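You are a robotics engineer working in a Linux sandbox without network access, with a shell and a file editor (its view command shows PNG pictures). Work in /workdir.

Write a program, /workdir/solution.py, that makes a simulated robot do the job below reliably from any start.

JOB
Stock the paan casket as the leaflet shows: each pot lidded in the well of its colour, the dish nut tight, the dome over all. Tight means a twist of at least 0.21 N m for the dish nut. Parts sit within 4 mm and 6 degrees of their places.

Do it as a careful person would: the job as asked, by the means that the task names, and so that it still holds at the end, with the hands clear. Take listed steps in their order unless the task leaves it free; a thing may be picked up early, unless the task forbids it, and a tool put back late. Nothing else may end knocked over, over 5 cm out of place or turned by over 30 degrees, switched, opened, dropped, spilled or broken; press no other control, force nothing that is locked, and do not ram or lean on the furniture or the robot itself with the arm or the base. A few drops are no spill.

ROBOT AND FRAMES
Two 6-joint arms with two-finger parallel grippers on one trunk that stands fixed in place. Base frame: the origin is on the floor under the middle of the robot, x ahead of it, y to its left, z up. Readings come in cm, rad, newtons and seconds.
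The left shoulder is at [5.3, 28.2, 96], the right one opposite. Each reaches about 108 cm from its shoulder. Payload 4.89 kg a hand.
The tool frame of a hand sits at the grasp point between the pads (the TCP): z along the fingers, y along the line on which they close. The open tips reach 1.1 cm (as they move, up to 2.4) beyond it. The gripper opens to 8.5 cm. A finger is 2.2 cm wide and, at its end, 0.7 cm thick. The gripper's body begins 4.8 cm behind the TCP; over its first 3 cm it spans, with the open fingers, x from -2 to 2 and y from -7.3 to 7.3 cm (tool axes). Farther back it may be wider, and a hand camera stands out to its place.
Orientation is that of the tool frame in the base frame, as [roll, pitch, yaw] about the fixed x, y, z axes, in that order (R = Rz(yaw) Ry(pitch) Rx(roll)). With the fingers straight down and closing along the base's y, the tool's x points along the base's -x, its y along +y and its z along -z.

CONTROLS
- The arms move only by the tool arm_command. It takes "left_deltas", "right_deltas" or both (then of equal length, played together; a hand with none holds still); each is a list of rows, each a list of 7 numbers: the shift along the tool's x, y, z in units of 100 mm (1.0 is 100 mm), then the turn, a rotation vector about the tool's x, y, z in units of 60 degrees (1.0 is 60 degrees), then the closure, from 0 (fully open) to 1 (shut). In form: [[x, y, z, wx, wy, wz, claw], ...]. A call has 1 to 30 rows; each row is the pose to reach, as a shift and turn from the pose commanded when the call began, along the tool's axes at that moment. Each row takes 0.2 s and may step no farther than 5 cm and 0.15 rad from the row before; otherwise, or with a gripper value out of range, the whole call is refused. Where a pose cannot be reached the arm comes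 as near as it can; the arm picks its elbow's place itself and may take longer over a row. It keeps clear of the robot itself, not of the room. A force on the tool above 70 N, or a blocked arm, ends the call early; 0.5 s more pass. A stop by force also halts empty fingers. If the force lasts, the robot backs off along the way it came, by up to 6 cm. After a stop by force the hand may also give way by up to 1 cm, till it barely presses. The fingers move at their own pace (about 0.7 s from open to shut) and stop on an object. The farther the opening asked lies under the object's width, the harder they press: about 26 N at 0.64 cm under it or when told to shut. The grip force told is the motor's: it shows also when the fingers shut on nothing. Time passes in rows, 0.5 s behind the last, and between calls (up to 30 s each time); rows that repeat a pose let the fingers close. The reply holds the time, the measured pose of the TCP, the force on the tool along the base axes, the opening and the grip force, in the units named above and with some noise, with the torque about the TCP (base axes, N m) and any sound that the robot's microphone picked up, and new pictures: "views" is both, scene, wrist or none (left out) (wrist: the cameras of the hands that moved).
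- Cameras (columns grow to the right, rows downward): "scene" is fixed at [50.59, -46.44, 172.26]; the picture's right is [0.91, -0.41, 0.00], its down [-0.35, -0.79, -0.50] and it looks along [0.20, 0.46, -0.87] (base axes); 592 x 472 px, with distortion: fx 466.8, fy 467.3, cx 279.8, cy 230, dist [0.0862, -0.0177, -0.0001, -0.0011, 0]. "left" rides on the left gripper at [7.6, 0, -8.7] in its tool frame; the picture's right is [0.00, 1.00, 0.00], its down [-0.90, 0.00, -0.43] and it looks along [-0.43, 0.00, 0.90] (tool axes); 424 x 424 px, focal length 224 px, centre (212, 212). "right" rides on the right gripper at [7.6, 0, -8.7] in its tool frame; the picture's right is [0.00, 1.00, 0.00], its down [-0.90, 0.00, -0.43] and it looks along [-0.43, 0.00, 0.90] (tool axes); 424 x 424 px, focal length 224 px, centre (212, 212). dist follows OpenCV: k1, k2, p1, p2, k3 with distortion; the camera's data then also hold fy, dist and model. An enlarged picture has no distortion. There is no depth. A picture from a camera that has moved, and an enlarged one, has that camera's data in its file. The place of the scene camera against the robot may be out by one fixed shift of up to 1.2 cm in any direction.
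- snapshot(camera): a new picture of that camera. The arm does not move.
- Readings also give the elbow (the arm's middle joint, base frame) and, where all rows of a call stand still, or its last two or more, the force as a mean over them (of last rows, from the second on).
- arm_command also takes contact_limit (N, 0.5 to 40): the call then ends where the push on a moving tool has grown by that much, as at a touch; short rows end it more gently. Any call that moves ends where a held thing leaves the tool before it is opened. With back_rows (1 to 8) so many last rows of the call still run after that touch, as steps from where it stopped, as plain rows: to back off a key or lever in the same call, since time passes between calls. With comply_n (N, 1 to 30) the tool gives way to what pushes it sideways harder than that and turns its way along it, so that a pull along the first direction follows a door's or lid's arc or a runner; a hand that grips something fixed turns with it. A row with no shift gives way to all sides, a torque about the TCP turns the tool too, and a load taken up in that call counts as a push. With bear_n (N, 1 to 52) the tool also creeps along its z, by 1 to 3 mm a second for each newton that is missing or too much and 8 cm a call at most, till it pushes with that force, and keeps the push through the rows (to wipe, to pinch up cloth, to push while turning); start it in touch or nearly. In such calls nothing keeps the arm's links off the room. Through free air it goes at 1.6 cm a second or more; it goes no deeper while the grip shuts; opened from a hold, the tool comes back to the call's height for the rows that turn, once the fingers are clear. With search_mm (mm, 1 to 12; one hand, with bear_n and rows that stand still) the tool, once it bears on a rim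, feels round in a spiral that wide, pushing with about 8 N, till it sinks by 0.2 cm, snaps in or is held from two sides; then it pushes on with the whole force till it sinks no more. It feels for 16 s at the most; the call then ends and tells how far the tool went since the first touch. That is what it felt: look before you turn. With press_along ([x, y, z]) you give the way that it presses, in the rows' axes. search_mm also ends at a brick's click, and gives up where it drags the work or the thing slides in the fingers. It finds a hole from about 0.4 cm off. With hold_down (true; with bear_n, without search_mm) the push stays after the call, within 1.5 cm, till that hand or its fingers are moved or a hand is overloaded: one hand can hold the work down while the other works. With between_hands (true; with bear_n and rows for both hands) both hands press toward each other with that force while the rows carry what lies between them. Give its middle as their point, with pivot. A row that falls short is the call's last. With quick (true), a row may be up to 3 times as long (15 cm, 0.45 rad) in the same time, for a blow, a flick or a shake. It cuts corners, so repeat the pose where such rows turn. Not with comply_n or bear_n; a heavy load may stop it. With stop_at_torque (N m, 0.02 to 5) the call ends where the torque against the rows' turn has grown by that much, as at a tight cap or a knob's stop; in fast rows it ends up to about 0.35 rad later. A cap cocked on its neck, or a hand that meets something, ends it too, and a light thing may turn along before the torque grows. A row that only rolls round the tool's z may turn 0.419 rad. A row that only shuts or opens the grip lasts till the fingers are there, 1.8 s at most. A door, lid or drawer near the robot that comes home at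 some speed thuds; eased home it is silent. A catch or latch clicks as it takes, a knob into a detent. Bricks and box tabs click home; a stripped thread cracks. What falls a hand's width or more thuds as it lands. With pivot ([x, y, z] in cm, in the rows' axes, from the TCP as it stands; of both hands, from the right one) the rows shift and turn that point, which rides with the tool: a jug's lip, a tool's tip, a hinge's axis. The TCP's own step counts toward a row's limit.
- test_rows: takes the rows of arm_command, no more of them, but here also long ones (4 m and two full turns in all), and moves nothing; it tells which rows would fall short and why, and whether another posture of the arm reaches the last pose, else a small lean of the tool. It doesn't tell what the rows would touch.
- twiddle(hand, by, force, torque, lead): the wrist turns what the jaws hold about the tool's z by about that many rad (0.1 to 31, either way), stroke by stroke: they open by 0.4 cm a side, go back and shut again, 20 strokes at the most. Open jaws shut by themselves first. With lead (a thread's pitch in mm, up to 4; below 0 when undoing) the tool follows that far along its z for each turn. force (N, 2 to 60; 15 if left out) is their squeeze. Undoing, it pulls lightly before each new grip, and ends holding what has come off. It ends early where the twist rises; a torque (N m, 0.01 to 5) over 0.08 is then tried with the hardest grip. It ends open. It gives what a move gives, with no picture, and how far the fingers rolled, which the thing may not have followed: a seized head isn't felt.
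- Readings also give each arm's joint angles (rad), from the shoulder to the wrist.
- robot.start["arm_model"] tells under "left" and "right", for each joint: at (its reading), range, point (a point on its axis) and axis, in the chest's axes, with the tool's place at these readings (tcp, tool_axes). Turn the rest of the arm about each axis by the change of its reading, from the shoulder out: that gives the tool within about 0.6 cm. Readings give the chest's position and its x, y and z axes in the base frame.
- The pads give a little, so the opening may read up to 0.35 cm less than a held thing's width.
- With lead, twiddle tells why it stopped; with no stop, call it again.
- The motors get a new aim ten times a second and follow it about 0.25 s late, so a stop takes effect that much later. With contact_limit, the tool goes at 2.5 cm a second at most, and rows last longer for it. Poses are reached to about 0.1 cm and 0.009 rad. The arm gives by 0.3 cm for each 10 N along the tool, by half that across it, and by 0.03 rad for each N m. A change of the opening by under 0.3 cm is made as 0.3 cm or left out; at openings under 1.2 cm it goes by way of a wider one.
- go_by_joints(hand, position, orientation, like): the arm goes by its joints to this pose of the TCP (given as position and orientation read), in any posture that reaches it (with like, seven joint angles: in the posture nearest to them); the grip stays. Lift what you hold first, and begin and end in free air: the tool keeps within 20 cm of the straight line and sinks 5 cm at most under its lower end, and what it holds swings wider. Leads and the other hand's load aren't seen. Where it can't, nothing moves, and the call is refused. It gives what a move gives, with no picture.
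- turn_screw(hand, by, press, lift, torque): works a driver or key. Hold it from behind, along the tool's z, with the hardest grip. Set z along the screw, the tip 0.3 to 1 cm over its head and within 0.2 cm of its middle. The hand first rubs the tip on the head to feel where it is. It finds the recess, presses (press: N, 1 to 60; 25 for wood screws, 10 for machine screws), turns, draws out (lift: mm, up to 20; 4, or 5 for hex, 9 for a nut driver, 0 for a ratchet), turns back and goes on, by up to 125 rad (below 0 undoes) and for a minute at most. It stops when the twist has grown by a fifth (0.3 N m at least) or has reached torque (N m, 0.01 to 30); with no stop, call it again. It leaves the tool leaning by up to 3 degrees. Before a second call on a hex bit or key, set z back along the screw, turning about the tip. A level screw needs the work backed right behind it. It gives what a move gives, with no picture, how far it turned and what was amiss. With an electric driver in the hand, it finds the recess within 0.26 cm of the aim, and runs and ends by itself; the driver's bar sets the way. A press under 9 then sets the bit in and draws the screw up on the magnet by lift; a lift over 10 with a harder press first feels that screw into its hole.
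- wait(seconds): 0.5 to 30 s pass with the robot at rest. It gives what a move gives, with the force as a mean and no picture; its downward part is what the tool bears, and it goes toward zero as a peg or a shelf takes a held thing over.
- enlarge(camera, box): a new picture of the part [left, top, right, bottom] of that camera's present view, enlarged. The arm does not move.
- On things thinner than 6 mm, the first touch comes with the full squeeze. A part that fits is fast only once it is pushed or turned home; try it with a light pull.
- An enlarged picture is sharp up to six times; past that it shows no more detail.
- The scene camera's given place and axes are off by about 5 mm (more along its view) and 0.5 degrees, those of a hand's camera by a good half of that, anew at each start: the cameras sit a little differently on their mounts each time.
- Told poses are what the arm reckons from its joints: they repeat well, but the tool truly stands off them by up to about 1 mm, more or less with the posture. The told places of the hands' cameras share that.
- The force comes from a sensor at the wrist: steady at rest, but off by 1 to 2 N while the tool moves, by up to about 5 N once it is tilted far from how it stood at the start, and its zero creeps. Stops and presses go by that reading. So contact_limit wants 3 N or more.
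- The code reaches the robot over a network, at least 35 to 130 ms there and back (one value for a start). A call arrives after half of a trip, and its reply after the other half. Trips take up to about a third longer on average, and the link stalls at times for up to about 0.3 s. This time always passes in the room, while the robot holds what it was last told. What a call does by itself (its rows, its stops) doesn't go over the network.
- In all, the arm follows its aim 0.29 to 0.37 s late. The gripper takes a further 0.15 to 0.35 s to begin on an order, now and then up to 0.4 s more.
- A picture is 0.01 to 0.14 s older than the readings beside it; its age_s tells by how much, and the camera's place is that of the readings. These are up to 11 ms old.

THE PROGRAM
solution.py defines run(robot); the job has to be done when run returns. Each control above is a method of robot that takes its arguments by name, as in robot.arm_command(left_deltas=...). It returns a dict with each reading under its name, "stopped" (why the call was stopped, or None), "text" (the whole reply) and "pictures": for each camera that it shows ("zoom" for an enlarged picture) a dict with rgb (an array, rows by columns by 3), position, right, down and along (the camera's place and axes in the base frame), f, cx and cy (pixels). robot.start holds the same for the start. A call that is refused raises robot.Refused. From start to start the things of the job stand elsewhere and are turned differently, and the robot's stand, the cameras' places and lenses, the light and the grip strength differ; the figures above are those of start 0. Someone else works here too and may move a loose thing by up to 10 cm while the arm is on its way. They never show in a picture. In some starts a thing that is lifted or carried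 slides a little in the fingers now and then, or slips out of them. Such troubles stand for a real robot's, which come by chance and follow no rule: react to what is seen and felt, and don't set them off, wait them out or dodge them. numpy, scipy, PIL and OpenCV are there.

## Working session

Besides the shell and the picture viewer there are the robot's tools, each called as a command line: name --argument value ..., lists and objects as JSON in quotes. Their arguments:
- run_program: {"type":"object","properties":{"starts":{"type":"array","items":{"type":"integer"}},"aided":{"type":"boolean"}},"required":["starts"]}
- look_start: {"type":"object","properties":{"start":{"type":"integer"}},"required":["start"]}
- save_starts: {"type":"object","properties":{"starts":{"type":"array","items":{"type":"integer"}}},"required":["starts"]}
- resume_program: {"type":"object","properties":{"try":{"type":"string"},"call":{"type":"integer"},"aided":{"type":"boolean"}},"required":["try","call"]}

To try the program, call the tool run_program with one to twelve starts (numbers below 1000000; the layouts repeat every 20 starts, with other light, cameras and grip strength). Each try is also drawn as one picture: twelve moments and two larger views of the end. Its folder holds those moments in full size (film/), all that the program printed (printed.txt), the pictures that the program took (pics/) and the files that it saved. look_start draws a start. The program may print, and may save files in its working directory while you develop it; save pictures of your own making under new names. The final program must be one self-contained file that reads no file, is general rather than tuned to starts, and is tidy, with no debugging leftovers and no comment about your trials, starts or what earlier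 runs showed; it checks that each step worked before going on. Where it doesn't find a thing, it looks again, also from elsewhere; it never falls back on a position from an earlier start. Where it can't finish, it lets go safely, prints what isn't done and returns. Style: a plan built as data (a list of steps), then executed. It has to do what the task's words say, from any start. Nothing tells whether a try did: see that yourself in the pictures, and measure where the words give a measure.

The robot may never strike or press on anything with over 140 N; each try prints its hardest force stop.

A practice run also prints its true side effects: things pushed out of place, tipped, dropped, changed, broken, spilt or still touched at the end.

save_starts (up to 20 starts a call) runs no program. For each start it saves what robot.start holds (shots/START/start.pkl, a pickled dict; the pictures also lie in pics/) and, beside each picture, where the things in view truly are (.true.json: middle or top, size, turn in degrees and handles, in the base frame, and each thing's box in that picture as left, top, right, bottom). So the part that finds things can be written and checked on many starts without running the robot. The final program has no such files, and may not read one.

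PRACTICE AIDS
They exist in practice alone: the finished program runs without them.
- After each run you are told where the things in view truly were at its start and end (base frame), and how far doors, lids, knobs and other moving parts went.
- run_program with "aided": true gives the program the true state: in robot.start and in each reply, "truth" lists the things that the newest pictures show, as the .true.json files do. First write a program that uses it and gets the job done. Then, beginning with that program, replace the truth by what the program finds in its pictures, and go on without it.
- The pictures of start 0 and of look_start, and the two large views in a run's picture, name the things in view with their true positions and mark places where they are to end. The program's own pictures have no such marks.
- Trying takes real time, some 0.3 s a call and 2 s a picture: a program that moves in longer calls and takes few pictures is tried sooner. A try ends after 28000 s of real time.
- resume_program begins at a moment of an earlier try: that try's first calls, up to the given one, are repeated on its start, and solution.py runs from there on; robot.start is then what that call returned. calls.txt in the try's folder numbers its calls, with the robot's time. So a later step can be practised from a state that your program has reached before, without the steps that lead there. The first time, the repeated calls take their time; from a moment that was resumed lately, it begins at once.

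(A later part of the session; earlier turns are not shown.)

```bash
cd /workdir/dev; cat p2_vision.py
```

```text
# ---------------------------------------------------------------- vision

PICTURE = 424           # pixels to a side
SURE = 0.47             # a fit with this score is believed
CELL = 0.2              # of the grid in which the table is searched for colours and changes


class Sight:
    """What a hand camera can see from one pose of its hand."""

    def __init__(self, eye, axes, focal, centre, hand, opening, blockers):
        self.eye, self.axes, self.focal, self.centre = eye, axes, focal, centre
        self.hand, self.opening, self.blockers = hand, opening, blockers

    def behind(self, blockers):
        """The same, with these solids in the way."""
        other = copy(self)
        other.blockers = blockers
        return other

    def project(self, points):
        local = (points - self.eye) @ self.axes
        return self.focal * local[..., :2] / np.maximum(local[..., 2:], 0.1) + self.centre

    def on_level(self, pixels, height):
        rays = np.concatenate([(pixels - self.centre) / self.focal, np.ones_like(pixels[..., :1])], -1) @ self.axes.T
        return self.eye + rays * (height - self.eye[2]) / np.minimum(rays[..., 2:], -0.05)

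    def scale(self, point):
        """Pixels to the cm at this point."""
        return self.focal / max((point - self.eye) @ self.axes[:, 2], 1.0)

    def inside(self, points):
        pixels = self.project(points)
        return ((pixels > 2) & (pixels < PICTURE - 3)).all(axis=-1)

    def shows(self, points, solids=()):
        """Tells which points lie in the picture, hidden neither by the hand nor by solids."""
        tcp, axes = self.hand.tcp, self.hand.axes
        seen = self.inside(points) & ~hand_hides((points - tcp) @ axes, (self.eye - tcp) @ axes, self.opening)
        rays = unit(points - self.eye)
        for solid in (*solids, *self.blockers):
            near = seen & (norm(np.cross(rays, solid.middle - self.eye)) < solid.shape.size)
            if near.any():
                seen[near] = ~solid.shape.hides(solid.inward(points[near]), solid.inward(self.eye))
        return seen

    def share(self, thing):
        """How much of the thing's widest ring would show but for the thing itself."""
        ring = Shape.ring(*thing.shape.start[thing.shape.start[:, 0].argmax()], thing.shape.radius / 5)[0]
        return self.shows(thing.outward(ring)).mean()


class View(Sight):
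    """A sight with its white-balanced picture."""

    def __init__(self, rgb, *sight):
        super().__init__(*sight)
        self.rgb = np.float32(rgb)
        self.image = cv2.GaussianBlur(np.log(self.rgb + 25), (0, 0), 0.7)

    def spacing(self, thing):
        return max(thing.shape.size / 30, 3 / self.scale(thing.middle))

    def sample(self, image, pixels):
        grid = pixels.reshape(len(pixels), -1, 2).astype(np.float32)
        values = cv2.remap(image, grid, None, cv2.INTER_LINEAR, borderMode=cv2.BORDER_REPLICATE)
        return values.reshape(pixels.shape[:-1] + image.shape[2:])

    def edges(self, thing, spacing):
        """The visible edge points of a thing, their pixels and the edges' normals in the picture."""
        solids, points, lines = thing.solids(), [], []
        for solid in solids:
            local, along = solid.shape.edges(solid.inward(self.eye), spacing)
            points.append(solid.outward(local))
            lines.append(along @ solid.axes.T)
        points, lines = np.concatenate(points), np.concatenate(lines)
        seen = self.shows(points, solids)
        points, lines = points[seen], lines[seen]
        pixels = self.project(points)
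        along = self.project(points + 0.01 * lines) - pixels
        long = norm(along) > 0.004 * self.scale(thing.middle)
        return points[long], pixels[long], unit(along[long])[:, ::-1] * [1, -1]

    def colours(self, thing, mark, solids=None):
        """The colours of the visible faces that bear this mark."""
        points = thing.outward(thing.shape.surface(thing.shape.size / 12, mark))
        points = points[self.shows(points, solids or [thing])]
        return self.sample(self.rgb, self.project(points)).astype(float) if len(points) else np.zeros((0, 3))

    def colour(self, thing, solids=None):
        """A pot's or a well's colour as a point of the hue plane, or nothing where too little shows."""
        colours = self.colours(thing, "c", solids)
        if len(colours) < 12:
            return None
        shares = colours / (colours.sum(axis=1, keepdims=True) + 15)
        chroma = np.median(shares @ [[1, 0], [-0.5, 0.866], [-0.5, -0.866]], axis=0)
        return chroma * norm(chroma) / (norm(chroma) ** 2 + 0.06 ** 2)

    def edge_peaks(self, pixels, normals, reach):
        """Along each normal: the offsets of the picture's edges within `reach` pixels, and their clarity."""
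        offsets = np.arange(-np.ceil(reach) - 2, np.ceil(reach) + 3)
        across = pixels[:, None] + offsets[:, None] * normals[:, None]
        along = normals[:, None, ::-1] * [1, -1]
        strips = [self.sample(self.image, across + k * along) for k in (-1.5, 0, 1.5)]
        mean = sum(strips) / 3
        slope = norm(mean[:, 2:] - mean[:, :-2]) / 2
        skew = norm(strips[2] - strips[0])[:, 2:-2] / 3
        before, peak, after = slope[:, :-2], slope[:, 1:-1], slope[:, 2:]
        crest = (peak >= before) & (peak > after)
        shift = np.where(crest, (after - before) / (2 * (2 * peak - before - after) + 1e-9), 0)
        clarity = crest * peak ** 2 / (peak ** 2 + (3 * skew) ** 2 + 0.025 ** 2)
        return offsets[2:-2] + shift, clarity, peak


class Patch:
    """The edge directions in a small picture that looks straight at a point, `step` cm to the pixel."""

    def __init__(self, view, point, half, step):
        self.view, self.half, self.step, self.distance = view, half, step, norm(point - view.eye)
        self.axes = swing(view.axes[:, 2], point - view.eye) @ view.axes
        grid = np.arange(-half, half + 1) * step
        points = point + grid[None, :, None] * self.axes[:, 0] + grid[:, None, None] * self.axes[:, 1]
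        smooth = cv2.GaussianBlur(view.image, (0, 0), max(0.3, 0.5 * step * view.scale(point)))
        gy, gx = np.gradient(view.sample(smooth, view.project(points)), axis=(0, 1))
        xx, yy, xy = [cv2.GaussianBlur((a * b).sum(-1), (0, 0), 0.8) for a, b in ((gx, gx), (gy, gy), (gx, gy))]
        self.field = np.stack([xx - yy, 2 * xy], -1) * (view.inside(points) / (xx + yy + 0.06 ** 2))[..., None]

    def edges(self, thing, spacing):
        """The columns and rows of a thing's edge points, and the directions that the field would have there."""
        points, pixels, normals = self.view.edges(thing, spacing)
        ends = self.view.on_level(pixels + normals[:, ::-1] * [1, -1], points[:, 2:])
        local = (np.stack([points, ends]) - self.view.eye) @ self.axes
        first, second = local[..., :2] / local[..., 2:] * self.distance / self.step
        dx, dy = unit(second - first).T
        return np.round(first).astype(int) + self.half, np.stack([dy * dy - dx * dx, -2 * dx * dy], 1)

    def erase(self, thing):
        """Takes the edges of a known thing out of the field."""
        places, wanted = self.edges(thing, self.step)
        for shift in itertools.product(range(-2, 3), repeat=2):
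            inside = (np.abs(places + shift - self.half) <= self.half).all(axis=1)
            at = tuple((places + shift)[inside].T[::-1])
            self.field[at] *= ((unit(self.field[at]) * wanted[inside]).sum(axis=1) < 0.8)[:, None]


def search(view, guesses, spread, keep, known):
    """Slides each guessed pose across the picture by up to `spread`; gives those that match best
    with the edges that aren't those of known things."""
    point, shape = guesses[0].middle, guesses[0].shape
    step = max(shape.size / 28, 0.9 / view.scale(point))
    slide = int(np.ceil(spread / step))
    patch, found = Patch(view.behind(()) if known else view, point, slide + int(1.35 * shape.size / step) + 4, step), []
    for thing in known:
        patch.erase(thing)
    windows = sliding_window_view(patch.field, (2 * slide + 1,) * 2, axis=(0, 1))
    for guess in guesses:
        places, wanted = patch.edges(guess, 2.5 * step)
        if len(places) < 12:
            continue
        column, row = np.clip(places - slide, 0, len(windows) - 1).T
        match = np.einsum("nk,nkij->ij", wanted, windows[row, column])
        down, right = np.array(np.unravel_index(match.argmax(), match.shape)) - slide
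        ray = guess.middle + step * patch.axes @ [right, down, 0] - view.eye
        middle = view.eye + ray * (guess.middle[2] - view.eye[2]) / ray[2]
        found.append(replace(guess, middle=middle, score=match.max() / (len(places) + 15)))
    best = []
    for thing in sorted(found, key=lambda t: -t.score):
        if len(best) < keep and not any(alike(thing, other) for other in best):
            best.append(thing)
    return best


def alike(a, b, gap=0.5):
    return a.shape is b.shape is not TRAY and norm(a.middle - b.middle) < gap and angle(a.axis, b.axis) < 15


def edge_equations(view, thing, width):
    """Matches the thing's edges to the picture's; gives points, gradients (px/cm), offsets (px), weights."""
    points, pixels, normals = view.edges(thing, view.spacing(thing))
    if len(points) < 8:
        return np.zeros((0, 3)), np.zeros((0, 3)), np.zeros(0), np.zeros(0)
    offsets, clarity, strength = view.edge_peaks(pixels, normals, 2.5 * width)
    weights = clarity * np.exp(-0.5 * (offsets / width) ** 2)
    pick = np.arange(len(points)), (weights * np.sqrt(strength)).argmax(axis=1)
    local = (points - view.eye) @ view.axes
    slant = -(normals * local[:, :2]).sum(1, keepdims=True) / local[:, 2:]
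    gradient = (view.focal / local[:, 2:] * np.hstack([normals, slant])) @ view.axes.T
    return points, gradient, offsets[pick], weights[pick]


def widths(view, thing, rough):
    """Ever narrower bands (px) in which edges are matched."""
    scale = view.scale(thing.middle)
    return np.geomspace(max(1.5, rough * scale), 1.0, 7)


def refine(view, thing, rough, firmness):
    """Fits the pose to the picture's edges. The guessed height counts with this firmness (1/cm)."""
    height = thing.middle[2]
    for width in widths(view, thing, rough):
        points, gradient, offsets, weights = edge_equations(view, thing, width)
        rows = np.hstack([gradient, np.cross(points - thing.middle, gradient)])
        weights = weights / (4 * width ** 2)
        damping = np.diag([0.3, 0.3, 0.3 + firmness ** 2, *[1e9 if thing.shape is TRAY else 3.0] * 2, 3.0])
        pull = np.array([0, 0, firmness ** 2 * (height - thing.middle[2]), 0, 0, 0])
        step = np.linalg.solve(rows.T * weights @ rows + damping, rows.T @ (weights * offsets) + pull)
        thing = replace(thing, middle=thing.middle + step[:3], axes=spin(step[3:]) @ thing.axes)
    weights = support(view, thing)
    return replace(thing, score=weights.sum() / (len(weights) + 15))


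def support(view, thing):
    """How clearly the picture shows each of the thing's visible edge points."""
    return edge_equations(view, thing, max(1.0, 0.025 * view.scale(thing.middle)))[3]


def best_fit(view, guesses, spread, keep=4, firmness=2.0, known=()):
    """The pose that the picture supports best, starting from guesses that are within `spread`."""
    rough = guesses[0].shape.size / 28
    fits = [refine(view, thing, rough, firmness) for thing in search(view, guesses, spread, keep, known)]
    if not fits:
        return replace(guesses[0], score=0.0)
    best = max(fits, key=lambda t: t.score)
    if best.score > 0.25:
        for stretch in (-0.025, 0.025) if best.score > 0.55 else (-0.055, -0.025, 0.025, 0.055):
            deeper = replace(best, middle=best.middle + stretch * (best.middle - view.eye))
            if abs(deeper.middle[2] - best.middle[2]) * firmness < 2:
                fits.append(refine(view, deeper, rough / 2, firmness))
    return max(fits, key=lambda t: t.score)


def nearby(thing):
    """The thing's pose and some that are turned a little from it."""
    if thing.shape is TRAY:
        return [replace(thing, axes=turn(UP, yaw) @ thing.axes) for yaw in (0, -6, 6)]
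    step = 12 if thing.shape in SMALL else 4
    return [replace(thing, axes=thing.axes @ swing(UP, axis)) for axis in directions(step, step)]


def track(view, thing, spread, firmness):
    """The pose of a known thing that may have moved by up to `spread`."""
    fits = best_fit(view, nearby(thing), spread, 2, firmness), refine(view, thing, thing.shape.size / 28, firmness)
    return max(fits, key=lambda t: t.score)


def resting(view, shape, point, table, any_way=False, cargo=()):
    """Poses in which a part may rest on the table or a board, along the line of sight to a point."""
    if shape is TRAY:
        poses = [(turn(UP, yaw), 0.0) for yaw in range(0, 360 if 0 < len(cargo) < 10 else 72, 6)]
    else:
        usual, most, step = {DISH: (10, 70, 10), DOME: (5, 40, 5), NUT: (180, 180, 15)}.get(shape, (30, 180, 15))
        limit = most if any_way else usual
        poses = [(swing(UP, axis), BOARD / 4) for axis in directions(limit, step)] + [(np.eye(3), BOARD)]
    pixel = view.project(point)
    return [Thing(shape, view.on_level(pixel, table + lift + shape.depth(axes[:, 2])), axes, cargo=cargo)
            for axes, lift in poses]


def white_point(rgb):
    """The camera's colour cast, taking the room to be grey on the whole."""
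    colours = rgb[:250].reshape(-1, 3).astype(float)
    colours = colours[(colours.min(axis=1) > 30) & (colours.max(axis=1) < 245)]
    return np.median(colours / colours.mean(axis=1, keepdims=True), axis=0)


def metallic(colours, shape):
    """Tells which white-balanced colours look like this part's metal: copper or brass."""
    hue, saturation, _ = cv2.cvtColor(np.float32(colours / 255).reshape(1, -1, 3), cv2.COLOR_RGB2HSV)[0].T
    low, high, least = (12, 62, 0.3) if shape is DISH else (31, 66, 0.22)
    return ((hue > low) & (hue < high) & (saturation > least)).reshape(colours.shape[:-1])


def metal_share(view, thing):
    colours = view.colours(thing, "m")
    return (metallic(colours, thing.shape) | (colours.min(axis=1) > 200)).mean() if len(colours) else 0.0


def level_grid(view, shape, table):
    """Points all over the view, at the height of the middle of a part that stands on the table."""
    middle = view.on_level(np.full(2, PICTURE / 2), table + min(shape.height / 2 + BOARD, 7.0))
    steps = np.arange(-50, 50, CELL)
    return middle + np.stack(np.meshgrid(steps, steps, [0.0], indexing="ij"), -1)[:, :, 0]


def densest(points, marked, shape, count):
    """The points of a grid round which most are marked, in a patch of this part's size."""
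    across = 2 * int(shape.radius / CELL) + 3
    disc = cv2.getStructuringElement(cv2.MORPH_ELLIPSE, (across, across)).astype(np.float32)
    density = cv2.GaussianBlur(cv2.filter2D(marked.astype(np.float32), -1, disc / disc.sum()), (0, 0), across / 8)
    spots = []
    while len(spots) < count and density.max() > 0.04:
        spots.append(points[np.unravel_index(density.argmax(), density.shape)])
        density[norm(points - spots[-1]) < 1.4 * shape.radius] = 0
    return spots


def metal_spots(view, shape, table, count, taken=(), back=np.inf):
    """Places, nearer than `back`, where this part's metal shows beside the things `taken`."""
    points = level_grid(view, shape, table)
    pixels = view.project(points)
    metal = metallic(view.sample(view.rgb, pixels), shape) & view.inside(points) & (points[..., 0] < back)
    metal[metal] = view.shows(view.on_level(pixels[metal], table), taken)
    return densest(points, metal, shape, count)


def changed_spots(view, before, shape, table, count, back):
    """Places, nearer than `back`, that look unlike they did in an earlier picture from the same pose."""
    points, kernel = level_grid(view, shape, table), np.ones((3, 3), np.uint8)
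    now, low, high = [sight.sample(image, sight.project(points)) for sight, image in (
        (view, view.image), (before, cv2.erode(before.image, kernel)), (before, cv2.dilate(before.image, kernel)))]
    changed = (np.maximum(now - high, low - now).max(axis=-1) > 0.1) & before.inside(points) & (points[..., 0] < back)
    changed[changed] = view.shows(points[changed])
    return densest(points, changed, shape, count)


def merit(view, thing):
    """Edge support, marked down where the thing doesn't show its metal or is mostly hidden."""
    return thing.score * min(1.0, 0.5 + metal_share(view, thing)) * min(1.0, 2 * view.share(thing))


def gain(view, thing, known):
    """By what length of edges (cm) the picture is better explained with the thing than by the known ones alone."""
    def surplus(sight, solid):
        return (support(sight, solid) - 0.35).sum() * sight.spacing(solid)

    return surplus(view, thing) + sum(
        surplus(view.behind([thing]), other) - surplus(view.behind(()), other) for other in known)


def as_seen(view, known, thing):
    """Those of the known things that stand near a thing, fitted anew to this picture."""
    return [refine(view.behind(()), other, 0.1, 3.0) for other in known if overlap(thing, other, 4)]


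def likeliest(view, fits, known, table):
    """The fit that adds most to the known things, with its merit as its score; one that adds little isn't sure."""
    near = as_seen(view, known, fits[0])
    best = -np.inf, replace(fits[0], score=0.0)
    for thing in fits:
        if thing.bottom > table - 0.8 and not any(clash(thing, solid) for other in known for solid in other.solids()):
            score = merit(view, thing)
            worth = gain(view, thing, near) * score / max(thing.score, 0.01)
            if worth > best[0]:
                best = worth, replace(thing, score=score if worth > 2 * thing.shape.size else min(score, 0.4))
    return best[1]


def any_way_fits(view, shape, point, known, table, spread):
    """Fits of a part that lies any way round near the line of sight to a point, be it on top of known things."""
    heights = table + np.arange(0.3, 12, 0.5)
    ray = np.array([view.on_level(view.project(point), height) for height in heights])
    floor = heights[view.shows(ray).argmax()] - 0.3
    lifts = (0, 2, 4) if any(overlap(Thing(shape, ray[4]), other, 1) for other in known) else (0,)
    near = as_seen(view, known, Thing(shape, ray[4]))
    return [best_fit(view, resting(view, shape, point, floor + lift, True), spread, 6, 0.7, near) for lift in lifts]


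def identify(view, guess, shapes, known, table):
    """What the picture shows near the guess, be it another of these parts or one that lies another way round."""
    fits = [track(view, guess, 2.5, 0.7)]
    if fits[0].score < 0.62:
        fits += [fit for shape in shapes for fit in any_way_fits(view, shape, guess.middle, known, table, 3.0)]
    best = likeliest(view, fits, known, table)
    fits = [track(view, best, 0.5, 0.3)]
    if best.shape in SMALL:
        fits.append(track(view, replace(best, axes=best.axes @ FINGERS_DOWN), 1.5, 0.7))
    return likeliest(view, fits, known, table)


def overlap(a, b, margin=-0.7):
    return norm(flat(a.middle - b.middle)) < a.shape.radius + b.shape.radius + margin


def clash(a, b):
    """Tells whether two things would take the same room."""
    if TRAY in (a.shape, b.shape) or WELL in (a.shape, b.shape):
        return False
    return norm(a.middle - b.middle) < (0.7 * min(a.shape.radius, b.shape.radius))


def find_large(view, shape, table, back=np.inf, cargo=()):
    """Looks through the whole picture for the tray, the dome or the dish; gives the likely finds."""
    fits = [best_fit(view, resting(view, shape, spot, table, cargo=cargo), 0.6 * shape.radius, 3)
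            for spot in metal_spots(view, shape, table, 5, back=back)]
    fits = [replace(thing, score=merit(view, thing)) for thing in fits]
    return [thing for thing in sorted(fits, key=lambda t: -t.score)[:1] if thing.score > 0.33]


def find_small(view, shapes, table, taken, back, any_way):
    """Looks through the whole picture for pots, lids or the nut."""
    fits = []
    for spot in metal_spots(view, LID, table, 20, taken, back):
        for shape in shapes:
            thing = best_fit(view, resting(view, shape, spot, table, any_way), 1.8, 2)
            fits.append(replace(thing, score=merit(view, thing)))
    return apart([thing for thing in sorted(fits, key=lambda t: -t.score) if thing.score > 0.2], taken)


def apart(things, taken=()):
    """Those of the things that overlap neither an earlier one nor one that is taken."""
    found = []
    for thing in things:
        if not any(overlap(thing, other) for other in (*found, *taken)):
            found.append(thing)
    return found


def mount_error(sightings):
    """From fits of the tray in several views: the camera's shift and turn in its own axes, and the misfit."""
    first, rows, values = sightings[0][1], [], []
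    for view, tray in sightings:
        points, gradient, offsets, weights = edge_equations(view, tray, 1.0)
        fifths = round(bearing(first.axes.T @ tray.axes[:, 0]) / 72)
        common = replace(first, axes=first.axes @ turn(UP, 72 * fifths)).outward(tray.inward(points))
        scale = np.sqrt(weights / weights.sum()) / view.scale(tray.middle)
        rows.append(scale[:, None] * np.hstack([
            -gradient @ view.axes, -np.cross(points - view.eye, gradient) @ view.axes,
            gradient, np.cross(points - tray.middle, gradient)[:, 2:]]))
        values.append(scale * (offsets + (gradient * (points - common)).sum(axis=1)))
    rows, values = np.concatenate(rows), np.concatenate(values)
    prior = np.diag((0.002 / np.array([0.3] * 3 + [0.006] * 3 + [10.0] * 4)) ** 2)
    step = np.linalg.solve(rows.T @ rows + prior, rows.T @ values)
    return step[:3], step[3:6], first.middle + step[6:9], norm(rows @ step - values) / np.sqrt(len(sightings))
```

```bash
cd /workdir/dev; cat p3_arm.py
```

```text
# ---------------------------------------------------------------- arms

OPEN = 8.5              # the gripper's widest opening
JOINT_RADIUS = 6.5      # balls of this size cover the wrist and the forearm
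HAND_LEANS = (-58, 38)  # beyond these leans the wrist or the camera meets the table


class Arm:
    """One arm: its readings, its reach, its moves and its camera."""

    def __init__(self, robot, side):
        self.robot, self.side, self.sign = robot, side, 1 if side == "left" else -1
        model, picture = robot.start["arm_model"][side], robot.start["pictures"][side]
        points, axes = np.array(model["point"]), np.array(model["axis"])
        self.upper, self.fore = norm(np.cross(np.diff(points[[1, 3, 4]], axis=0), axes[1]))
        self.offset = abs((points[5] - points[0]) @ axes[1])
        self.knuckle = abs((points[6] - points[5]) @ axes[5])
        self.hand = abs((model["tcp"] - points[5]) @ axes[6])
        self.base = robot.start["chest position"] + points[0]
        self.bias = np.zeros(3)     # of the position readings against the camera's told place, which is steadier
        self.read(robot.start)
        self.asked = OPEN
        self.load = None            # the part in the fingers, in the tool's frame
        self.grip = None            # and the stretch of it that they hold
        eye, axes = self.told(picture)
        self.mount = (eye - self.pose.tcp) @ self.pose.axes, self.pose.axes.T @ axes
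        self.mount_error = np.zeros(3), np.zeros(3)
        self.focal, self.white = picture["f"], white_point(picture["rgb"])

    def read(self, reply):
        def reading(name):
            return np.array(reply[f"{self.side}_{name}"], float)
        axes = Rotation.from_euler("xyz", reading("orientation")).as_matrix()
        self.pose = Pose(reading("position") - self.bias, axes)
        self.opening, self.stopped = round(float(reading("opening")), 1), reply["stopped"]

    def call(self, control, **arguments):
        try:
            reply = getattr(self.robot, control)(**arguments)
        except self.robot.Refused as refusal:
            raise Trouble(f"the robot refused a call: {refusal}") from refusal
        if f"{self.side}_position" in reply:
            self.read(reply)
        return reply

    def check_load(self):
        if abs(self.opening - self.grip.width) > 0.6:
            raise Trouble(f"the {self.load.shape.name} has slipped from its grip")

    def aim(self, point):
        """The heading of the arm's plane when the wrist is over this point."""
        out = flat(point - self.base)
        return bearing(out) + self.sign * np.degrees(np.arcsin(self.offset / max(norm(out), self.offset)))

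    def posture(self, pose):
        """By how much the arm could stretch farther at this pose, and points along its wrist and forearm."""
        wrist = pose.back(self.hand).tcp
        across = heading(self.aim(wrist) + 90)
        ahead = unit(np.cross(pose.axes[:, 2], across))
        second = wrist - self.knuckle * ahead
        first = second + self.sign * self.offset * across
        span, along = norm(first - self.base), unit(first - self.base)
        spare = self.upper + self.fore - span
        if angle(-pose.axes[:, 0], ahead) > 160 or min(wrist[0], second[0]) < self.base[0] + 24:
            spare = -np.inf
        cosine = np.clip((span ** 2 + self.upper ** 2 - self.fore ** 2) / (2 * span * self.upper), -1, 1)
        elbow = self.base + self.upper * (cosine * along + np.sqrt(1 - cosine ** 2) * np.cross(along, across))
        return spare, np.array([wrist, second, *np.linspace(second, first, 3)[1:], *np.linspace(first, elbow, 6)[1:4]])

    def spare(self, pose):
        return self.posture(pose)[0]

    def within_reach(self, pose, margin=1.0):
        """The pose, drawn toward the shoulder as far as it takes."""
        for _ in range(3):
            lack = margin - self.spare(pose)
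            if 0 < lack < np.inf:
                pose = pose.shifted(lack * unit(flat(self.base - pose.tcp)))
        return pose

    def yaw_and_lean(self, pose):
        """The tool's yaw, counted through the arm's heading, and its lean as a rotation vector behind the yaw."""
        level = swing(pose.axes[:, 2], -UP) @ pose.axes
        ahead = self.aim(pose.back(self.hand).tcp)
        yaw = ahead + wrap(bearing(-level[:, 0]) - ahead)
        return yaw, Rotation.from_matrix(turn(UP, -yaw) @ pose.axes @ FINGERS_DOWN).as_rotvec()

    def line(self, start, goal, pace):
        """Poses for the rows of a straight move, `pace` cm apart, that begins and ends gently."""
        (yaw, lean), (last_yaw, last_lean) = self.yaw_and_lean(start), self.yaw_and_lean(goal)
        turning = np.hypot(np.radians(last_yaw - yaw), norm(last_lean - lean)) / min(0.11, pace / 12)
        count = int(np.ceil(max(norm(goal.tcp - start.tcp) / pace, turning, 0.1))) + 2
        speeds = np.minimum(np.minimum(np.arange(count), np.arange(count)[::-1]) + 1, 3)
        return [Pose(start.tcp + t * (goal.tcp - start.tcp),
                     turn(UP, yaw + t * (last_yaw - yaw)) @ spin(lean + t * (last_lean - lean)) @ FINGERS_DOWN)
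                for t in np.cumsum(speeds) / speeds.sum()]

    def follow(self, poses, **options):
        """Runs through the poses; tells why the arm stopped short, if it did."""
        for first in range(0, len(poses), 24):
            rows = [[*(pose.tcp - self.pose.tcp) @ self.pose.axes / 10,
                     *Rotation.from_matrix(self.pose.axes.T @ pose.axes).as_rotvec() / np.radians(60),
                     1 - self.asked / OPEN] for pose in poses[first:first + 24]]
            self.call("arm_command", **{f"{self.side}_deltas": np.array(rows).tolist()}, **options)
            if self.stopped:
                break
        return self.stopped

    def glide(self, goal, pace=2.0, **options):
        return self.follow([*self.line(self.pose, goal, pace), goal], **options)

    def set_opening(self, opening):
        self.asked = min(opening, OPEN)
        self.follow([self.pose])

    @staticmethod
    def told(picture):
        left, _, right = np.linalg.svd(np.stack([picture["right"], picture["down"], picture["along"]], 1))
        return np.array(picture["position"], float), left @ right

    def camera(self, pose):
        """The camera's true place and axes at this pose of the hand."""
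        axes = pose.axes @ self.mount[1]
        return pose.tcp + pose.axes @ self.mount[0] + axes @ self.mount_error[0], axes @ spin(self.mount_error[1])

    def facing(self, point, axes, distance, ahead):
        """The pose from which the camera sees a point at this distance, `ahead` degrees off the tool's z."""
        return Pose(point - axes @ (self.mount[0] + distance * turn([0, -1, 0], ahead) @ UP), axes)

    def sight(self, pose, blockers=()):
        return Sight(*self.camera(pose), self.focal, np.full(2, PICTURE / 2), pose, self.opening, blockers)

    def view(self, blockers=(), point=None, half=None):
        """Takes a picture: the whole, or enlarged to `half` cm round a point."""
        if point is None:
            picture = self.call("snapshot", camera=self.side)["pictures"][self.side]
        else:
            sight = self.sight(self.pose)
            reach = np.clip(half * sight.scale(point) / np.cos(np.radians(
                min(40, angle(point - sight.eye, sight.axes[:, 2])))), 25, PICTURE / 2)
            middle = np.clip(sight.project(point), reach, PICTURE - reach)
            box = [int(v) for v in (*middle - reach, *middle + reach)]
            picture = self.call("enlarge", camera=self.side, box=box)["pictures"]["zoom"]
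        eye, axes = self.told(picture)
        pose = Pose(eye - axes @ self.mount[1].T @ self.mount[0], axes @ self.mount[1].T)
        self.pose, self.bias = pose, self.bias + self.pose.tcp - pose.tcp
        return View(picture["rgb"] / self.white, *self.camera(self.pose), picture["f"],
                    np.array([picture["cx"], picture["cy"]]) - 0.5, self.pose, self.opening, blockers)


class Room:
    """What an arm has to keep clear of: things, a level `floor`, and whatever stands behind `back`."""

    def __init__(self, things, floor, back):
        self.solids = [solid for thing in things for solid in thing.solids()]
        self.clouds = [solid.outward(solid.shape.cloud) for solid in self.solids]
        self.floor, self.back = floor, back

    def clearance(self, arm, pose, opening, load=None, enough=2.5):
        """The smallest gap round the arm, the hand and its load. The finger tips may go down to the floor."""
        boxes, joints = hand_boxes(opening), arm.posture(pose)[1]
        if load:
            cloud = load.outward(load.shape.cloud)
            boxes = np.concatenate([boxes, [[cloud.min(axis=0), cloud.max(axis=0)]]])
        middles, halves = boxes.mean(axis=1), (boxes[:, 1] - boxes[:, 0]) / 2
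        places, spans = pose.tcp + middles @ pose.axes.T, halves @ np.abs(pose.axes.T)
        gap = min(enough, (places - spans)[2:, 2].min() - self.floor, self.back - (places + spans)[:, 0].max(),
                  joints[:, 2].min() - JOINT_RADIUS - self.floor, self.back - joints[:, 0].max() - JOINT_RADIUS)
        for solid, cloud in zip(self.solids, self.clouds):
            limit = gap + solid.shape.size
            near = norm(np.maximum(np.abs((solid.middle - pose.tcp) @ pose.axes - middles) - halves, 0)) < limit
            if near.any():
                local = ((cloud - pose.tcp) @ pose.axes)[:, None]
                gap = min(gap, norm(np.maximum(np.abs(local - middles[near]) - halves[near], 0)).min())
            near = norm(joints - solid.middle) - JOINT_RADIUS < limit
            if near.any():
                gap = min(gap, norm(cloud[:, None] - joints[near]).min() - JOINT_RADIUS)
        return gap

    def route(self, arm, goal, level):
        """Waypoints to the goal, as low as is clear, or none. Long ways keep the tips and the load above `level`."""
        def gap(pose):
            return self.clearance(arm, pose, max(arm.opening, round(arm.asked, 1)), arm.load)

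        def raised(pose, height, margin):
            up = pose.shifted(max(0.0, height - pose.tcp[2]) * UP)
            return arm.within_reach(up, margin) if up.tcp[2] > pose.tcp[2] or margin > 1 else pose

        def hang(pose):
            return max(2.5, pose.tcp[2] - pose.carry(arm.load).bottom if arm.load else 0)

        def farthest(a, b):
            return min(arm.line(a, b, 2.5), key=lambda pose: np.nan_to_num(arm.spare(pose), neginf=0))

        start = arm.pose
        needed = min(2.0, gap(start), gap(goal)) - 0.15
        lowest = min(start.tcp[2], goal.tcp[2])
        if norm(flat(goal.tcp - start.tcp)) > 5:
            lowest = max(lowest, level + hang(start), level + hang(goal))
        for margin, lift in itertools.product((1.0, 6.0), (0, 3, 6, 10, 15, 21)):
            points = [start]
            for pose in (raised(start, lowest + lift, margin), raised(goal, lowest + lift, margin), goal):
                if pose is goal or min(norm(pose.tcp - points[-1].tcp), norm(pose.tcp - goal.tcp)) > 0.3:
                    if -np.inf < arm.spare(between := farthest(points[-1], pose)) < -0.7:
                        points.append(arm.within_reach(between, 2.0))
                    points.append(pose)
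            legs = list(zip(points, points[1:]))
            if not any(-np.inf < arm.spare(farthest(*leg)) < -1 for leg in legs):
                if all(gap(pose) >= needed for leg in legs for pose in arm.line(*leg, 2.5)):
                    return points
        return None


@dataclass(frozen=True, eq=False)
class Grasp:
    """A pose in which an arm takes a part by a grip: its lean from the part's axis, the pads' bite,
    and by how much that is scanter than it could be."""
    arm: Arm
    pose: Pose
    grip: Grip
    lean: float = 0.0
    bite: float = 0.0
    scant: float = 0.0

    @property
    def opening(self):
        return self.grip.width + self.grip.slack


def grasps(arm, part, grip, floor):
    """The ways to take the part across a grip with the finger tips above the floor."""
    middle, length = (grip.low + grip.high) / 2, grip.high - grip.low
    centre, tilted = part.at(middle), swing(UP, part.axis)
    first = bearing(part.axis) if 4 < part.tilt < 176 else arm.aim(centre)
    for lean, yaw in itertools.product(grip.leans, first + np.arange(0, 360, 15)):
        axes = tilted @ attitude(yaw, lean)
        if axes[2, 2] > -0.6:
            continue
        cosine, options = np.cos(np.radians(lean)), []
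        for aside in (0.0, -0.4, 0.4):
            corners = np.outer([aside - 1.1, aside + 1.1], axes[:, 0])
            lowest = centre[2] + corners[:, 2].min() - (grip.width / 2 + 1.3) * abs(axes[2, 1])
            depth = min(length / 2 * abs(cosine) + 0.8 - 0.5 * abs(cosine), (lowest - floor) / -axes[2, 2])
            if grip.limit is not None:
                depth = min(depth, *(middle - grip.limit + corners @ part.axis) / cosine)
            options.append((depth - 0.25 * abs(aside), depth, aside))
        _, depth, aside = max(options)
        bite = length / 2 * abs(cosine) + depth
        for scant in np.arange(0, bite - 0.35, 0.4):
            tcp = centre + axes @ [aside, 0, depth - scant - tip_reach(grip.width)]
            yield Grasp(arm, Pose(tcp, axes), grip, lean, bite - scant, scant)


def end_grasps(arm, part, grip):
    """The ways to take a part that lies on its side by its two ends."""
    if 55 < part.tilt < 125:
        for across, lean, depth in itertools.product((part.axis, -part.axis), grip.leans, (0.7, 0.0)):
            along = turn(across, lean) @ unit(np.cross(across, np.cross(across, UP)))
            axes = np.stack([np.cross(across, along), across, along], axis=1)
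            tcp = part.middle + (depth - tip_reach(grip.width)) * along
            yield Grasp(arm, Pose(tcp, axes), grip, lean, part.shape.radius + depth)


def righting_lean(load):
    """The lean of the hand at which it can set its load down most nearly upright, and the tilt that is left."""
    lean = np.degrees(np.arctan2(-load.axis[0], -load.axis[2])) if abs(load.axis[1]) < 0.7 else 0.0
    lean = np.clip(lean, *HAND_LEANS)
    return lean, angle(attitude(0, lean) @ load.axis, UP)


def placings(load, target, first):
    """Poses that set a load (in the tool's frame) down as the target stands, from the yaw `first` on."""
    upright = swing(FINGERS_DOWN @ load.axis, UP) @ FINGERS_DOWN
    for yaw in first + np.arange(0, 360, 15):
        axes = turn(UP, yaw) @ upright
        yield Pose(target.middle - axes @ load.middle, axes)


def cheapest(options, surcharge):
    """Of (cost, option) pairs, the one that is cheapest with its surcharge, which is dear to work out."""
    best = np.inf, None
    for cost, option in sorted(options, key=lambda pair: pair[0]):
        if cost >= best[0]:
            break
        best = min(best, (cost + surcharge(option), option), key=lambda pair: pair[0])
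    return best


def tightness(gap, wanted):
    """The cost of working with this gap round the hand."""
    return np.inf if gap < 0.12 else 3 * max(0.0, 1 - gap / wanted) ** 2
```

```bash
cd /workdir/dev; sed -n 1,430p p4_job.py
```

```text
# ---------------------------------------------------------------- the job

WORKTOP = 76.0          # first guess of the table's height; the tray's fit replaces it
TALLEST = 16.5          # no part reaches higher over the table
CARRY = 11.0            # loads and finger tips travel this high over the table, clear of the post
DEPTH = 19.0            # the work area ends this far behind the tray; the leaflet and the crockery stand there
TWISTS = (0.3, 0.28, 0.26, 0.25, 0.24, 0.24)    # N m for the nut; less where the pads or the tray slip first
RELEASE = 0.6           # the fingers open by this much to let a seated part go
# Looks over the table: how far ahead of and beside the tray, the hand's yaw and lean, the least score to follow up.
SWEEPS = ((-8, 30, 0, 5, 0.33), (-8, 30, 35, 18, 0.33), (-5, 6, -20, 8, 0.3), (-12, 42, -30, 0, 0.25),
          (0, 34, 60, 10, 0.2))
REACH = {POT: 1.0, LID: -2.0, DISH: 1.0, NUT: 1.0, DOME: -6.0}   # stretch to spare straight over the post


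class Job:
    """What the robot knows of the table, and the steps that it takes."""

    def __init__(self, robot):
        self.arms = [Arm(robot, "right"), Arm(robot, "left")]
        self.table = WORKTOP
        self.tray = None
        self.home = None            # where the tray stood when first seen
        self.slid = False
        self.loose = []             # parts that lie about
        self.guesses = []           # what may be parts, still to be looked at closely
        self.astray = None          # where a part was last known to be before it went missing
        self.reference = None       # an arm and its picture of the table before the last part was taken
        self.vacated = []           # parts as they lay before they were taken
        self.missed = []            # poses of grasps that failed

    # ---- what stands where

    @property
    def back(self):
        return np.inf if self.home is None else self.home[0] + DEPTH

    def things(self, *but):
        return [thing for thing in (self.tray, *self.loose, *self.guesses) if thing and thing not in but]

    def missing(self, shape, *more):
        known = [*self.loose, *(self.tray.cargo if self.tray else ()), *(arm.load for arm in self.arms if arm.load)]
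        return shape.count - sum(thing.shape is shape for thing in (*known, *more))

    def lacking(self):
        return [shape for shape in PARTS if self.missing(shape) > 0]

    def skyline_known(self):
        return all(self.missing(shape, *self.guesses) <= 0 for shape in (DOME, DISH))

    def room(self, *but):
        return Room(self.things(*but), self.table + (BOARD if self.skyline_known() else TALLEST), self.back)

    def blockers(self, arm, pose, *but):
        solids = [solid for thing in self.things(*but) for solid in thing.solids()]
        return solids + ([pose.carry(arm.load)] if arm.load and arm.load not in but else [])

    def nearest_first(self, point):
        return sorted(self.arms, key=lambda arm: norm(flat(point - arm.base)))

    def sits(self, part, seat):
        off = part.middle - self.tray.seated(seat).middle
        thread, tilt = (NUT_STARTED.height - NUT_HOME.height, 9) if seat.shape is NUT else (0, 5)
        return norm(flat(off)) < 0.3 and -0.35 - thread < off[2] < 0.35 and part.tilt < tilt

    def lose(self, part):
        """Strikes a part off the books, to be searched for round its last place."""
        self.loose.remove(part)
        self.astray = part.middle

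    # ---- getting about

    def travel(self, arm, goal, opening=None):
        """Takes the hand to the goal through free air, with the other arm out of the way."""
        for other in self.arms:
            if other is not arm and norm(other.pose.tcp - self.parking(other).tcp) > 3:
                self.drive(other, self.parking(other))
        if opening is not None:
            arm.asked = min(opening, OPEN)
        self.drive(arm, goal)

    def parking(self, arm):
        place = flat(arm.base) + [41, 6 * arm.sign, self.table + 32]
        axes = attitude(0)
        return Pose(place, swing(axes @ arm.load.axis, UP) @ axes if arm.load else axes)

    def drive(self, arm, goal):
        points = self.room().route(arm, goal, self.table + CARRY)
        if points is None:
            raise Trouble(f"there is no clear way for the {arm.side} arm")
        pace = 2.5 if arm.load else 4.0
        arm.follow([pose for a, b in zip(points, points[1:]) for pose in arm.line(a, b, pace)] + [goal])
        if not arm.stopped and norm(arm.pose.tcp - goal.tcp) > 0.25:
            arm.glide(goal)
        if arm.stopped or norm(arm.pose.tcp - goal.tcp) > 1 or arm.pose.turn_from(goal) > 4:
            raise Trouble(f"the {arm.side} arm fell short of its goal ({arm.stopped})")

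    def rise(self, arm, level=CARRY):
        """Lifts the hand straight out of its work, till the tips or the load are this high over the table."""
        lowest = arm.pose.carry(arm.load).bottom if arm.load else arm.pose.tcp[2] - 2.5
        height = self.table + level - lowest
        if height > 0.3:
            near = arm.pose.shifted(min(height, 2.0) * UP) if arm.load else arm.pose.back(min(height, 3.0))
            far = arm.within_reach(near.shifted((arm.pose.tcp[2] + height - near.tcp[2]) * UP), 0.3)
            if arm.follow([*arm.line(arm.pose, near, 0.7), *arm.line(near, far, 2.0), far]):
                raise Trouble(f"the lift was stopped ({arm.stopped})")

    # ---- looking

    def overlook(self, arm, point, yaw, lean, half=None):
        """A picture of the table round a point, from high up."""
        for more in (0, 10, 20):
            pose = arm.facing(point, attitude(yaw, lean + more), 48, 12)
            if arm.spare(pose) > 1:
                break
        self.travel(arm, arm.within_reach(pose), OPEN)
        return arm.view((), point if half else None, half)

    def vantages(self, arm, thing):
        """Poses for close looks at a thing, best first, each from another side than those before."""
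        room, options, used = self.room(), [], []
        nearest = 16 + 2 * thing.shape.size
        for yaw, lean, farther in itertools.product(range(-90, 91, 30), (0, 12, 25), (0, 6, 13)):
            pose = arm.facing(thing.middle, attitude(arm.aim(thing.middle) + yaw, lean), nearest + farther, 18)
            slant = angle(arm.camera(pose)[0] - thing.middle, thing.axis)
            if arm.spare(pose) > 1:
                cost = 0.05 * abs(slant - (44 if thing.shape in SMALL else 25)) + 0.08 * farther
                options.append((cost + 0.006 * pose.turn_from(arm.pose), pose))

        def hindrance(pose):
            if room.clearance(arm, pose, OPEN) < 2.0 or any(pose.turn_from(other) < 40 for other in used):
                return np.inf
            return 4 * (1 - arm.sight(pose, self.blockers(arm, pose, thing)).share(thing))

        while pose := cheapest(options, hindrance)[1]:
            used.append(pose)
            yield pose

    def close_up(self, arm, thing, spread):
        return arm.view(self.blockers(arm, arm.pose, thing), thing.middle, thing.shape.size + spread + 0.3)

    def look_at(self, arm, thing, spread=1.5, firmness=2.0):
        """A picture of a known thing from where the hand is, and the thing's pose fitted to it."""
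        view = self.close_up(arm, thing, spread)
        return view, track(view, thing, spread, firmness)

    def inspect(self, guess):
        """Looks closely at what may be a part; gives what it is, or nothing. An odd find has to show twice."""
        shapes = SMALL if guess.shape in SMALL else [guess.shape]
        for arm in self.nearest_first(guess.middle):
            last, blanks = None, 0
            for pose in itertools.islice(self.vantages(arm, guess), 4):
                self.travel(arm, pose, OPEN)
                view = self.close_up(arm, guess, 2.5)
                thing = identify(view, last or guess, shapes, [self.tray, *self.loose], self.table)
                if thing.score < SURE:
                    blanks += 1
                    if blanks > 1 or thing.score < 0.25 and last is None:
                        return None
                    continue
                again = last is not None and alike(thing, last, 0.8)
                colour = view.colour(thing) if 32 < angle(view.eye - thing.middle, thing.axis) < 148 else None
                last = replace(thing, colour=last.colour if colour is None and again else colour)
                plain = (thing.score > 0.6 and thing.tilt < 40 and thing.bottom < self.table + BOARD + 0.5
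                         and not overlap(thing, self.tray, 1))
                if (plain or again) and (thing.shape is not POT or last.colour is not None):
                    return last
        return None

    def look_at_tray(self, arm, spread=1.5):
        """Fits the tray from where the hand is; tells whether it showed near its last known place."""
        view, tray = self.look_at(arm, self.tray, spread, 3.0)
        if tray.score >= SURE:
            self.tray = self.with_wells_named(view, tray)
        return tray.score >= SURE

    def look_at_load(self, arm):
        """Sees how the part sits in the fingers; tells whether it showed."""
        arm.check_load()
        part = arm.pose.carry(arm.load)
        view = arm.view(self.blockers(arm, arm.pose, arm.load), part.middle, part.shape.size + 1.2)
        fit = track(view, part, 1.0, 0.5)
        if fit.score < 0.5:
            guesses = [replace(part, middle=part.middle + deeper * arm.pose.axes[:, 2],
                               axes=turn(arm.pose.axes[:, 1], pitch) @ part.axes)
                       for deeper in (-0.5, 0.5, 1.0) for pitch in range(-45, 46, 9)]
            fit = max(fit, best_fit(view, guesses, 1.2, 4, 0.5), key=lambda t: t.score)
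        if fit.score > 0.35:
            arm.load = arm.pose.take(fit)
        return fit.score > 0.35

    @staticmethod
    def well_colours(view, tray):
        solids = tray.solids()
        colours = [view.colour(well, solids) for well in solids[1:6]]
        return np.array([[np.nan] * 2 if colour is None else colour for colour in colours])

    def with_wells_named(self, view, tray):
        """The tray turned by those fifths that bring each well's colour to its known place."""
        if tray.colour is None or len(tray.cargo) >= 10:
            return tray
        colours = self.well_colours(view, replace(tray, cargo=()))
        errors = [np.nansum(norm(np.roll(colours, -k, axis=0) - tray.colour)) + 0.6 * (k > 0) for k in range(5)]
        return replace(tray, axes=tray.axes @ turn(UP, 72 * np.argmin(errors)))

    # ---- steps: finding things

    def find_tray(self):
        """Finds the tray from high up, with a hand that is free, and then looks at it closely."""
        last, free = self.tray, [arm for arm in self.arms if not arm.load]
        middle = flat(sum(arm.base for arm in self.arms) / 2) + [76, 0, 0] if last is None else flat(last.middle)
        for ahead, higher, arm in itertools.product((0, -14, 10), (0, -5, 5) if last is None else (0,), free):
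            point = middle + [ahead, 6 * arm.sign, self.table + higher]
            view = self.overlook(arm, point, -15 * arm.sign, 10)
            for guess in find_large(view, TRAY, self.table + higher, cargo=last.cargo if last else ()):
                try:
                    self.tray = replace(guess, colour=last and last.colour)
                    for pose in itertools.islice(self.vantages(arm, self.tray), 2):
                        self.travel(arm, pose)
                        view, tray = self.look_at(arm, self.tray, 2.5, 0.5)
                        if tray.score >= SURE:
                            if last is None:
                                self.home, self.table = tray.middle, tray.bottom
                            last = self.with_wells_named(view, tray)
                            return
                finally:
                    self.tray = last
        raise Trouble("the tray isn't to be seen")

    def calibrate(self, side):
        """Works out how the camera sits on the hand from looks at the tray from several sides."""
        arm = next(arm for arm in self.arms if arm.side == side)
        arm.mount_error, sightings = (np.zeros(3), np.zeros(3)), []
        for yaw, lean, distance in ((-105, 0, 27), (-30, -15, 30), (0, 25, 42), (30, 20, 27), (105, 0, 27)):
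            point = self.tray.at(2.0)
            wanted, room = attitude(arm.aim(point) + yaw * arm.sign, lean), self.room()
            outward = np.cross(point - arm.base, UP)
            poses = [arm.facing(point, turn(outward, more) @ wanted, distance + farther, 17)
                     for more in range(0, 41, 5) for farther in (0, 4, 8)]
            for pose in poses:
                if arm.spare(pose) > 1 and room.clearance(arm, pose, OPEN) > 1:
                    self.travel(arm, pose, OPEN)
                    view, tray = self.look_at(arm, self.tray, 2.0, 0.5)
                    if tray.score < SURE:
                        raise Trouble("the tray isn't where it was")
                    sightings.append((view, tray))
                    break
        if len(sightings) < 4:
            raise Trouble("the tray can't be seen from enough sides")
        shift, rotation, middle, misfit = mount_error(sightings)
        if misfit > 0.07:
            raise Trouble("the looks at the tray don't agree")
        arm.mount_error = shift, rotation
        self.tray = replace(self.tray, middle=middle)
        self.table = self.tray.bottom
        if self.tray.colour is None:
            colours = np.array([self.well_colours(view, tray) for view, tray in sightings])
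            if np.isnan(colours).all(axis=0).any():
                raise Trouble("a well's colour didn't show")
            self.tray.colour = np.nanmedian(colours, axis=0)

    def scan(self, arm, point, yaw, lean):
        """Looks over a stretch of the table: forgets parts that have gone, and gives what may be new ones."""
        view, found = self.overlook(arm, flat(point) + (self.table + 1) * UP, yaw, lean, 24), []
        for thing in list(self.loose):
            past = view.behind(self.blockers(arm, arm.pose, thing))
            if past.share(thing) > 0.8 and best_fit(past, [thing], 0.6, 1).score < 0.25:
                self.loose.remove(thing)
        for shape in (DOME, DISH):
            if shape in self.lacking():
                found += find_large(view, shape, self.table, self.back)
        if small := [shape for shape in self.lacking() if shape in SMALL]:
            taken = self.things() + [thing for thing in found if thing.score > SURE]
            found += find_small(view, small, self.table, taken, self.back - 3, any_way=self.reference is not None)
        return found

    def take_reference(self, arm, part):
        """Keeps a picture of the way from the part to the tray, against which to find it should it fall."""
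        point = flat(part.middle + self.tray.middle) / 2 + self.table * UP
        self.reference = arm, self.overlook(arm, point, 0, 5)

    def changes(self):
        """Looks again as for the reference picture; gives what may be a missing part where the two differ."""
        (arm, before), found = self.reference, []
        self.travel(arm, before.hand, OPEN)
        view = arm.view()
        for shape in self.lacking():
            for spot in changed_spots(view, before, shape, self.table, 5, self.back):
                close = self.close_up(arm, Thing(shape, spot), 3.5)
                fits = any_way_fits(close, shape, spot, self.things(), self.table, 1.2 * shape.radius ** 0.7 + 0.7)
                found.append(likeliest(close, fits, self.things(), self.table))
        return apart(sorted([thing for thing in found if thing.score > 0.2], key=lambda t: -t.score))

    def searches(self):
        """Gives lists of what may be parts, from ever more thorough looks, first where one went astray."""
        point = self.astray
        if self.reference:
            yield self.changes()
        if point is not None:
            arm = self.nearest_first(point)[0]
            yield [thing for thing in self.scan(arm, point, arm.aim(point), 5) if thing.score > 0.33]
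            yield [Thing(self.lacking()[0], point)]
        for ahead, aside, yaw, lean, least in SWEEPS:
            found = [thing for arm in self.arms
                     for thing in self.scan(arm, self.home + [ahead, aside * arm.sign, 0], yaw * arm.sign, lean)]
            yield apart([thing for thing in sorted(found, key=lambda t: -t.score) if thing.score > least])
        for yaw in range(0, 360, 36) if self.reference else ():
            yield [Thing(self.lacking()[0], self.tray.at(3) + 5.5 * heading(yaw))]

    def take_stock(self):
        """Finds every part that isn't seated."""
        searches = self.searches()
        while self.lacking():
            self.guesses = []
            guesses = next(searches, None)
            if guesses is None:
                raise Missing("not found: " + ", ".join(shape.name for shape in self.lacking()))
            self.guesses = sorted(guesses, key=lambda t: (t.shape is not DOME, t.score < SURE, -t.middle[1]))
            while self.guesses and self.lacking():
                thing = self.inspect(self.guesses[0])
                del self.guesses[0]
                if thing:
                    self.loose.append(thing)
            for thing in sorted(self.loose, key=lambda t: t.score):
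                if self.missing(thing.shape) < 0:
                    self.loose.remove(thing)
        self.guesses, self.astray = [], None

    def pairs(self, seats):
        """The loose parts that belong to these free seats, as (part, seat); pots go by their colours."""
        parts = [thing for thing in self.loose if thing.shape is seats[0].shape]
        if seats[0].shape is not POT:
            return [(part, min(seats, key=lambda seat: norm(self.tray.seated(seat).middle - part.middle)))
                    for part in parts]
        errors = [(sum(norm(pot.colour - self.tray.colour[seat.well]) ** 2 for pot, seat in zip(order, seats)), order)
                  for order in itertools.permutations(parts)]
        return list(zip(min(errors, key=lambda pair: pair[0])[1], seats))

    # ---- planning a part's way

    def best_placing(self, arm, load, opening, target, room, near=None):
        """The cost and the pose of the best way to set the load down as the target stands, and to open so far."""
        above = (self.table + CARRY - target.bottom) * UP
        aside = flat(target.middle - self.tray.middle)
        first = bearing(aside) if norm(aside) > 1 else arm.aim(target.middle)
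        options = []
        for pose in placings(load, target, first):
            spare = min(arm.spare(pose), arm.spare(pose.shifted(above)))
            if spare > 0.4:
                yaw = abs(arm.yaw_and_lean(pose)[0] - arm.aim(pose.tcp))
                options.append((0.003 * yaw + (0.02 * pose.turn_from(near) if near else 0) + 0.3 / spare, pose))

        def narrowness(pose):
            cost = 0
            for share in (0, 0.2, 0.45, 1):
                if cost < np.inf:
                    gap = room.clearance(arm, pose.shifted(share * above), opening, enough=1.0)
                    cost = max(cost, tightness(gap, 1.0))
            return cost

        return cheapest(options, narrowness)

    def best_grasp(self, arm, part, seat, near=None):
        """The cost and the best grasp that can seat the part; with no seat, the one that rights it most."""
        room, onward, options = self.room(part), {}, []
        if part.tilt < 4:
            part = replace(part, axes=np.eye(3))
        board = min(self.table + BOARD, part.middle[2] - 0.35)
        floor = max(part.bottom, board) if 4 <= part.tilt < 80 else min(part.bottom, board)
        for grip in part.shape.grips[:1 if seat else None]:
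            for grasp in end_grasps(arm, part, grip) if grip.endwise else grasps(arm, part, grip, floor + 0.13):
                pose = grasp.pose
                spare = min(arm.spare(pose), arm.spare(pose.back(9)))
                if spare > 0.6:
                    lean, tilt = righting_lean(pose.take(part))
                    slant, yaw = angle(pose.axes[:, 2], -UP), abs(arm.yaw_and_lean(pose)[0] - arm.aim(pose.tcp))
                    cost = 0.03 * abs(grasp.lean) if seat else 0.05 * tilt + 0.01 * abs(lean)
                    cost += 0.02 * slant + 0.004 * yaw + 0.7 / grasp.bite + 0.5 / spare + 2 * abs(pose.axes[2, 1])
                    cost += 2 * sum(norm(pose.tcp - old.tcp) < 1 and pose.turn_from(old) < 20 for old in self.missed)
                    options.append((cost + 2 * grasp.scant + (0.02 * pose.turn_from(near) if near else 0), grasp))

        def surcharge(grasp):
            if seat and grasp.lean not in onward:
                onward[grasp.lean] = self.best_placing(
                    arm, grasp.pose.take(part), grasp.grip.width + RELEASE, self.tray.seated(seat), room)[0]
            cost = onward.get(grasp.lean, 0)
            for back, opening, wanted in ((0, grasp.opening, 1.2), (4, grasp.opening, 1.5), (9, grasp.opening, 2.0),
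                                          (0, grasp.grip.width, 0.3)):
                if cost < np.inf:
                    gap = room.clearance(arm, grasp.pose.back(back), opening, enough=wanted)
                    cost += tightness(gap, wanted) / (1 + back / 4)
            return cost

        return cheapest(options, surcharge)

    def free_spots(self, shape):
        """Points of the table or a board where a part may be stood: where one stood level, or between the boards."""
        spots = [flat(part.middle) + part.bottom * UP for part in self.vacated
                 if part.bottom < self.table + BOARD + 0.3 and part.shape.radius > shape.radius - 1
                 and (part.tilt < 3 or shape not in SMALL)]
        if shape in SMALL:
            front = min(thing.middle[0] for thing in (*self.things(), *self.vacated))
            spots += [np.array([x, self.home[1] + aside, self.table])
                      for x in np.arange(front + 2, self.home[0] + 8, 3) for aside in (-6, 0, 6)]
        margin = 2.5 if shape in SMALL else 0.5
        return [spot for spot in spots if not any(overlap(Thing(shape, spot), old, margin) for old in self.things())]

    # ---- taking and setting down

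    def approach(self, grasp):
        """Feels its way down from over a grasp, and shuts the fingers."""
        arm, pose, width = grasp.arm, grasp.pose, grasp.grip.width
        self.missed.append(pose)
        if not arm.glide(pose.back(1.8), 0.5, contact_limit=6):
            arm.glide(pose, 0.22, contact_limit=3.5)
        if arm.stopped and (pose.tcp - arm.pose.tcp) @ pose.axes[:, 2] > 0.6:
            raise Trouble("the fingers met something on their way")
        if arm.stopped:
            arm.glide(arm.pose.back(0.12 + tip_reach(width) - tip_reach(arm.opening)), 0.3)
        arm.set_opening(0)
        if not -0.5 < arm.opening - width < 0.35:
            arm.set_opening(max(arm.opening, width) + grasp.grip.slack)
            raise Trouble(f"the fingers didn't close on a part {width} cm wide")
        self.missed.pop()

    def pick(self, part, grasp, seat):
        """Takes the part, after looks from right over the grasp, and lifts it."""
        arm = grasp.arm
        self.take_reference(arm, part)
```

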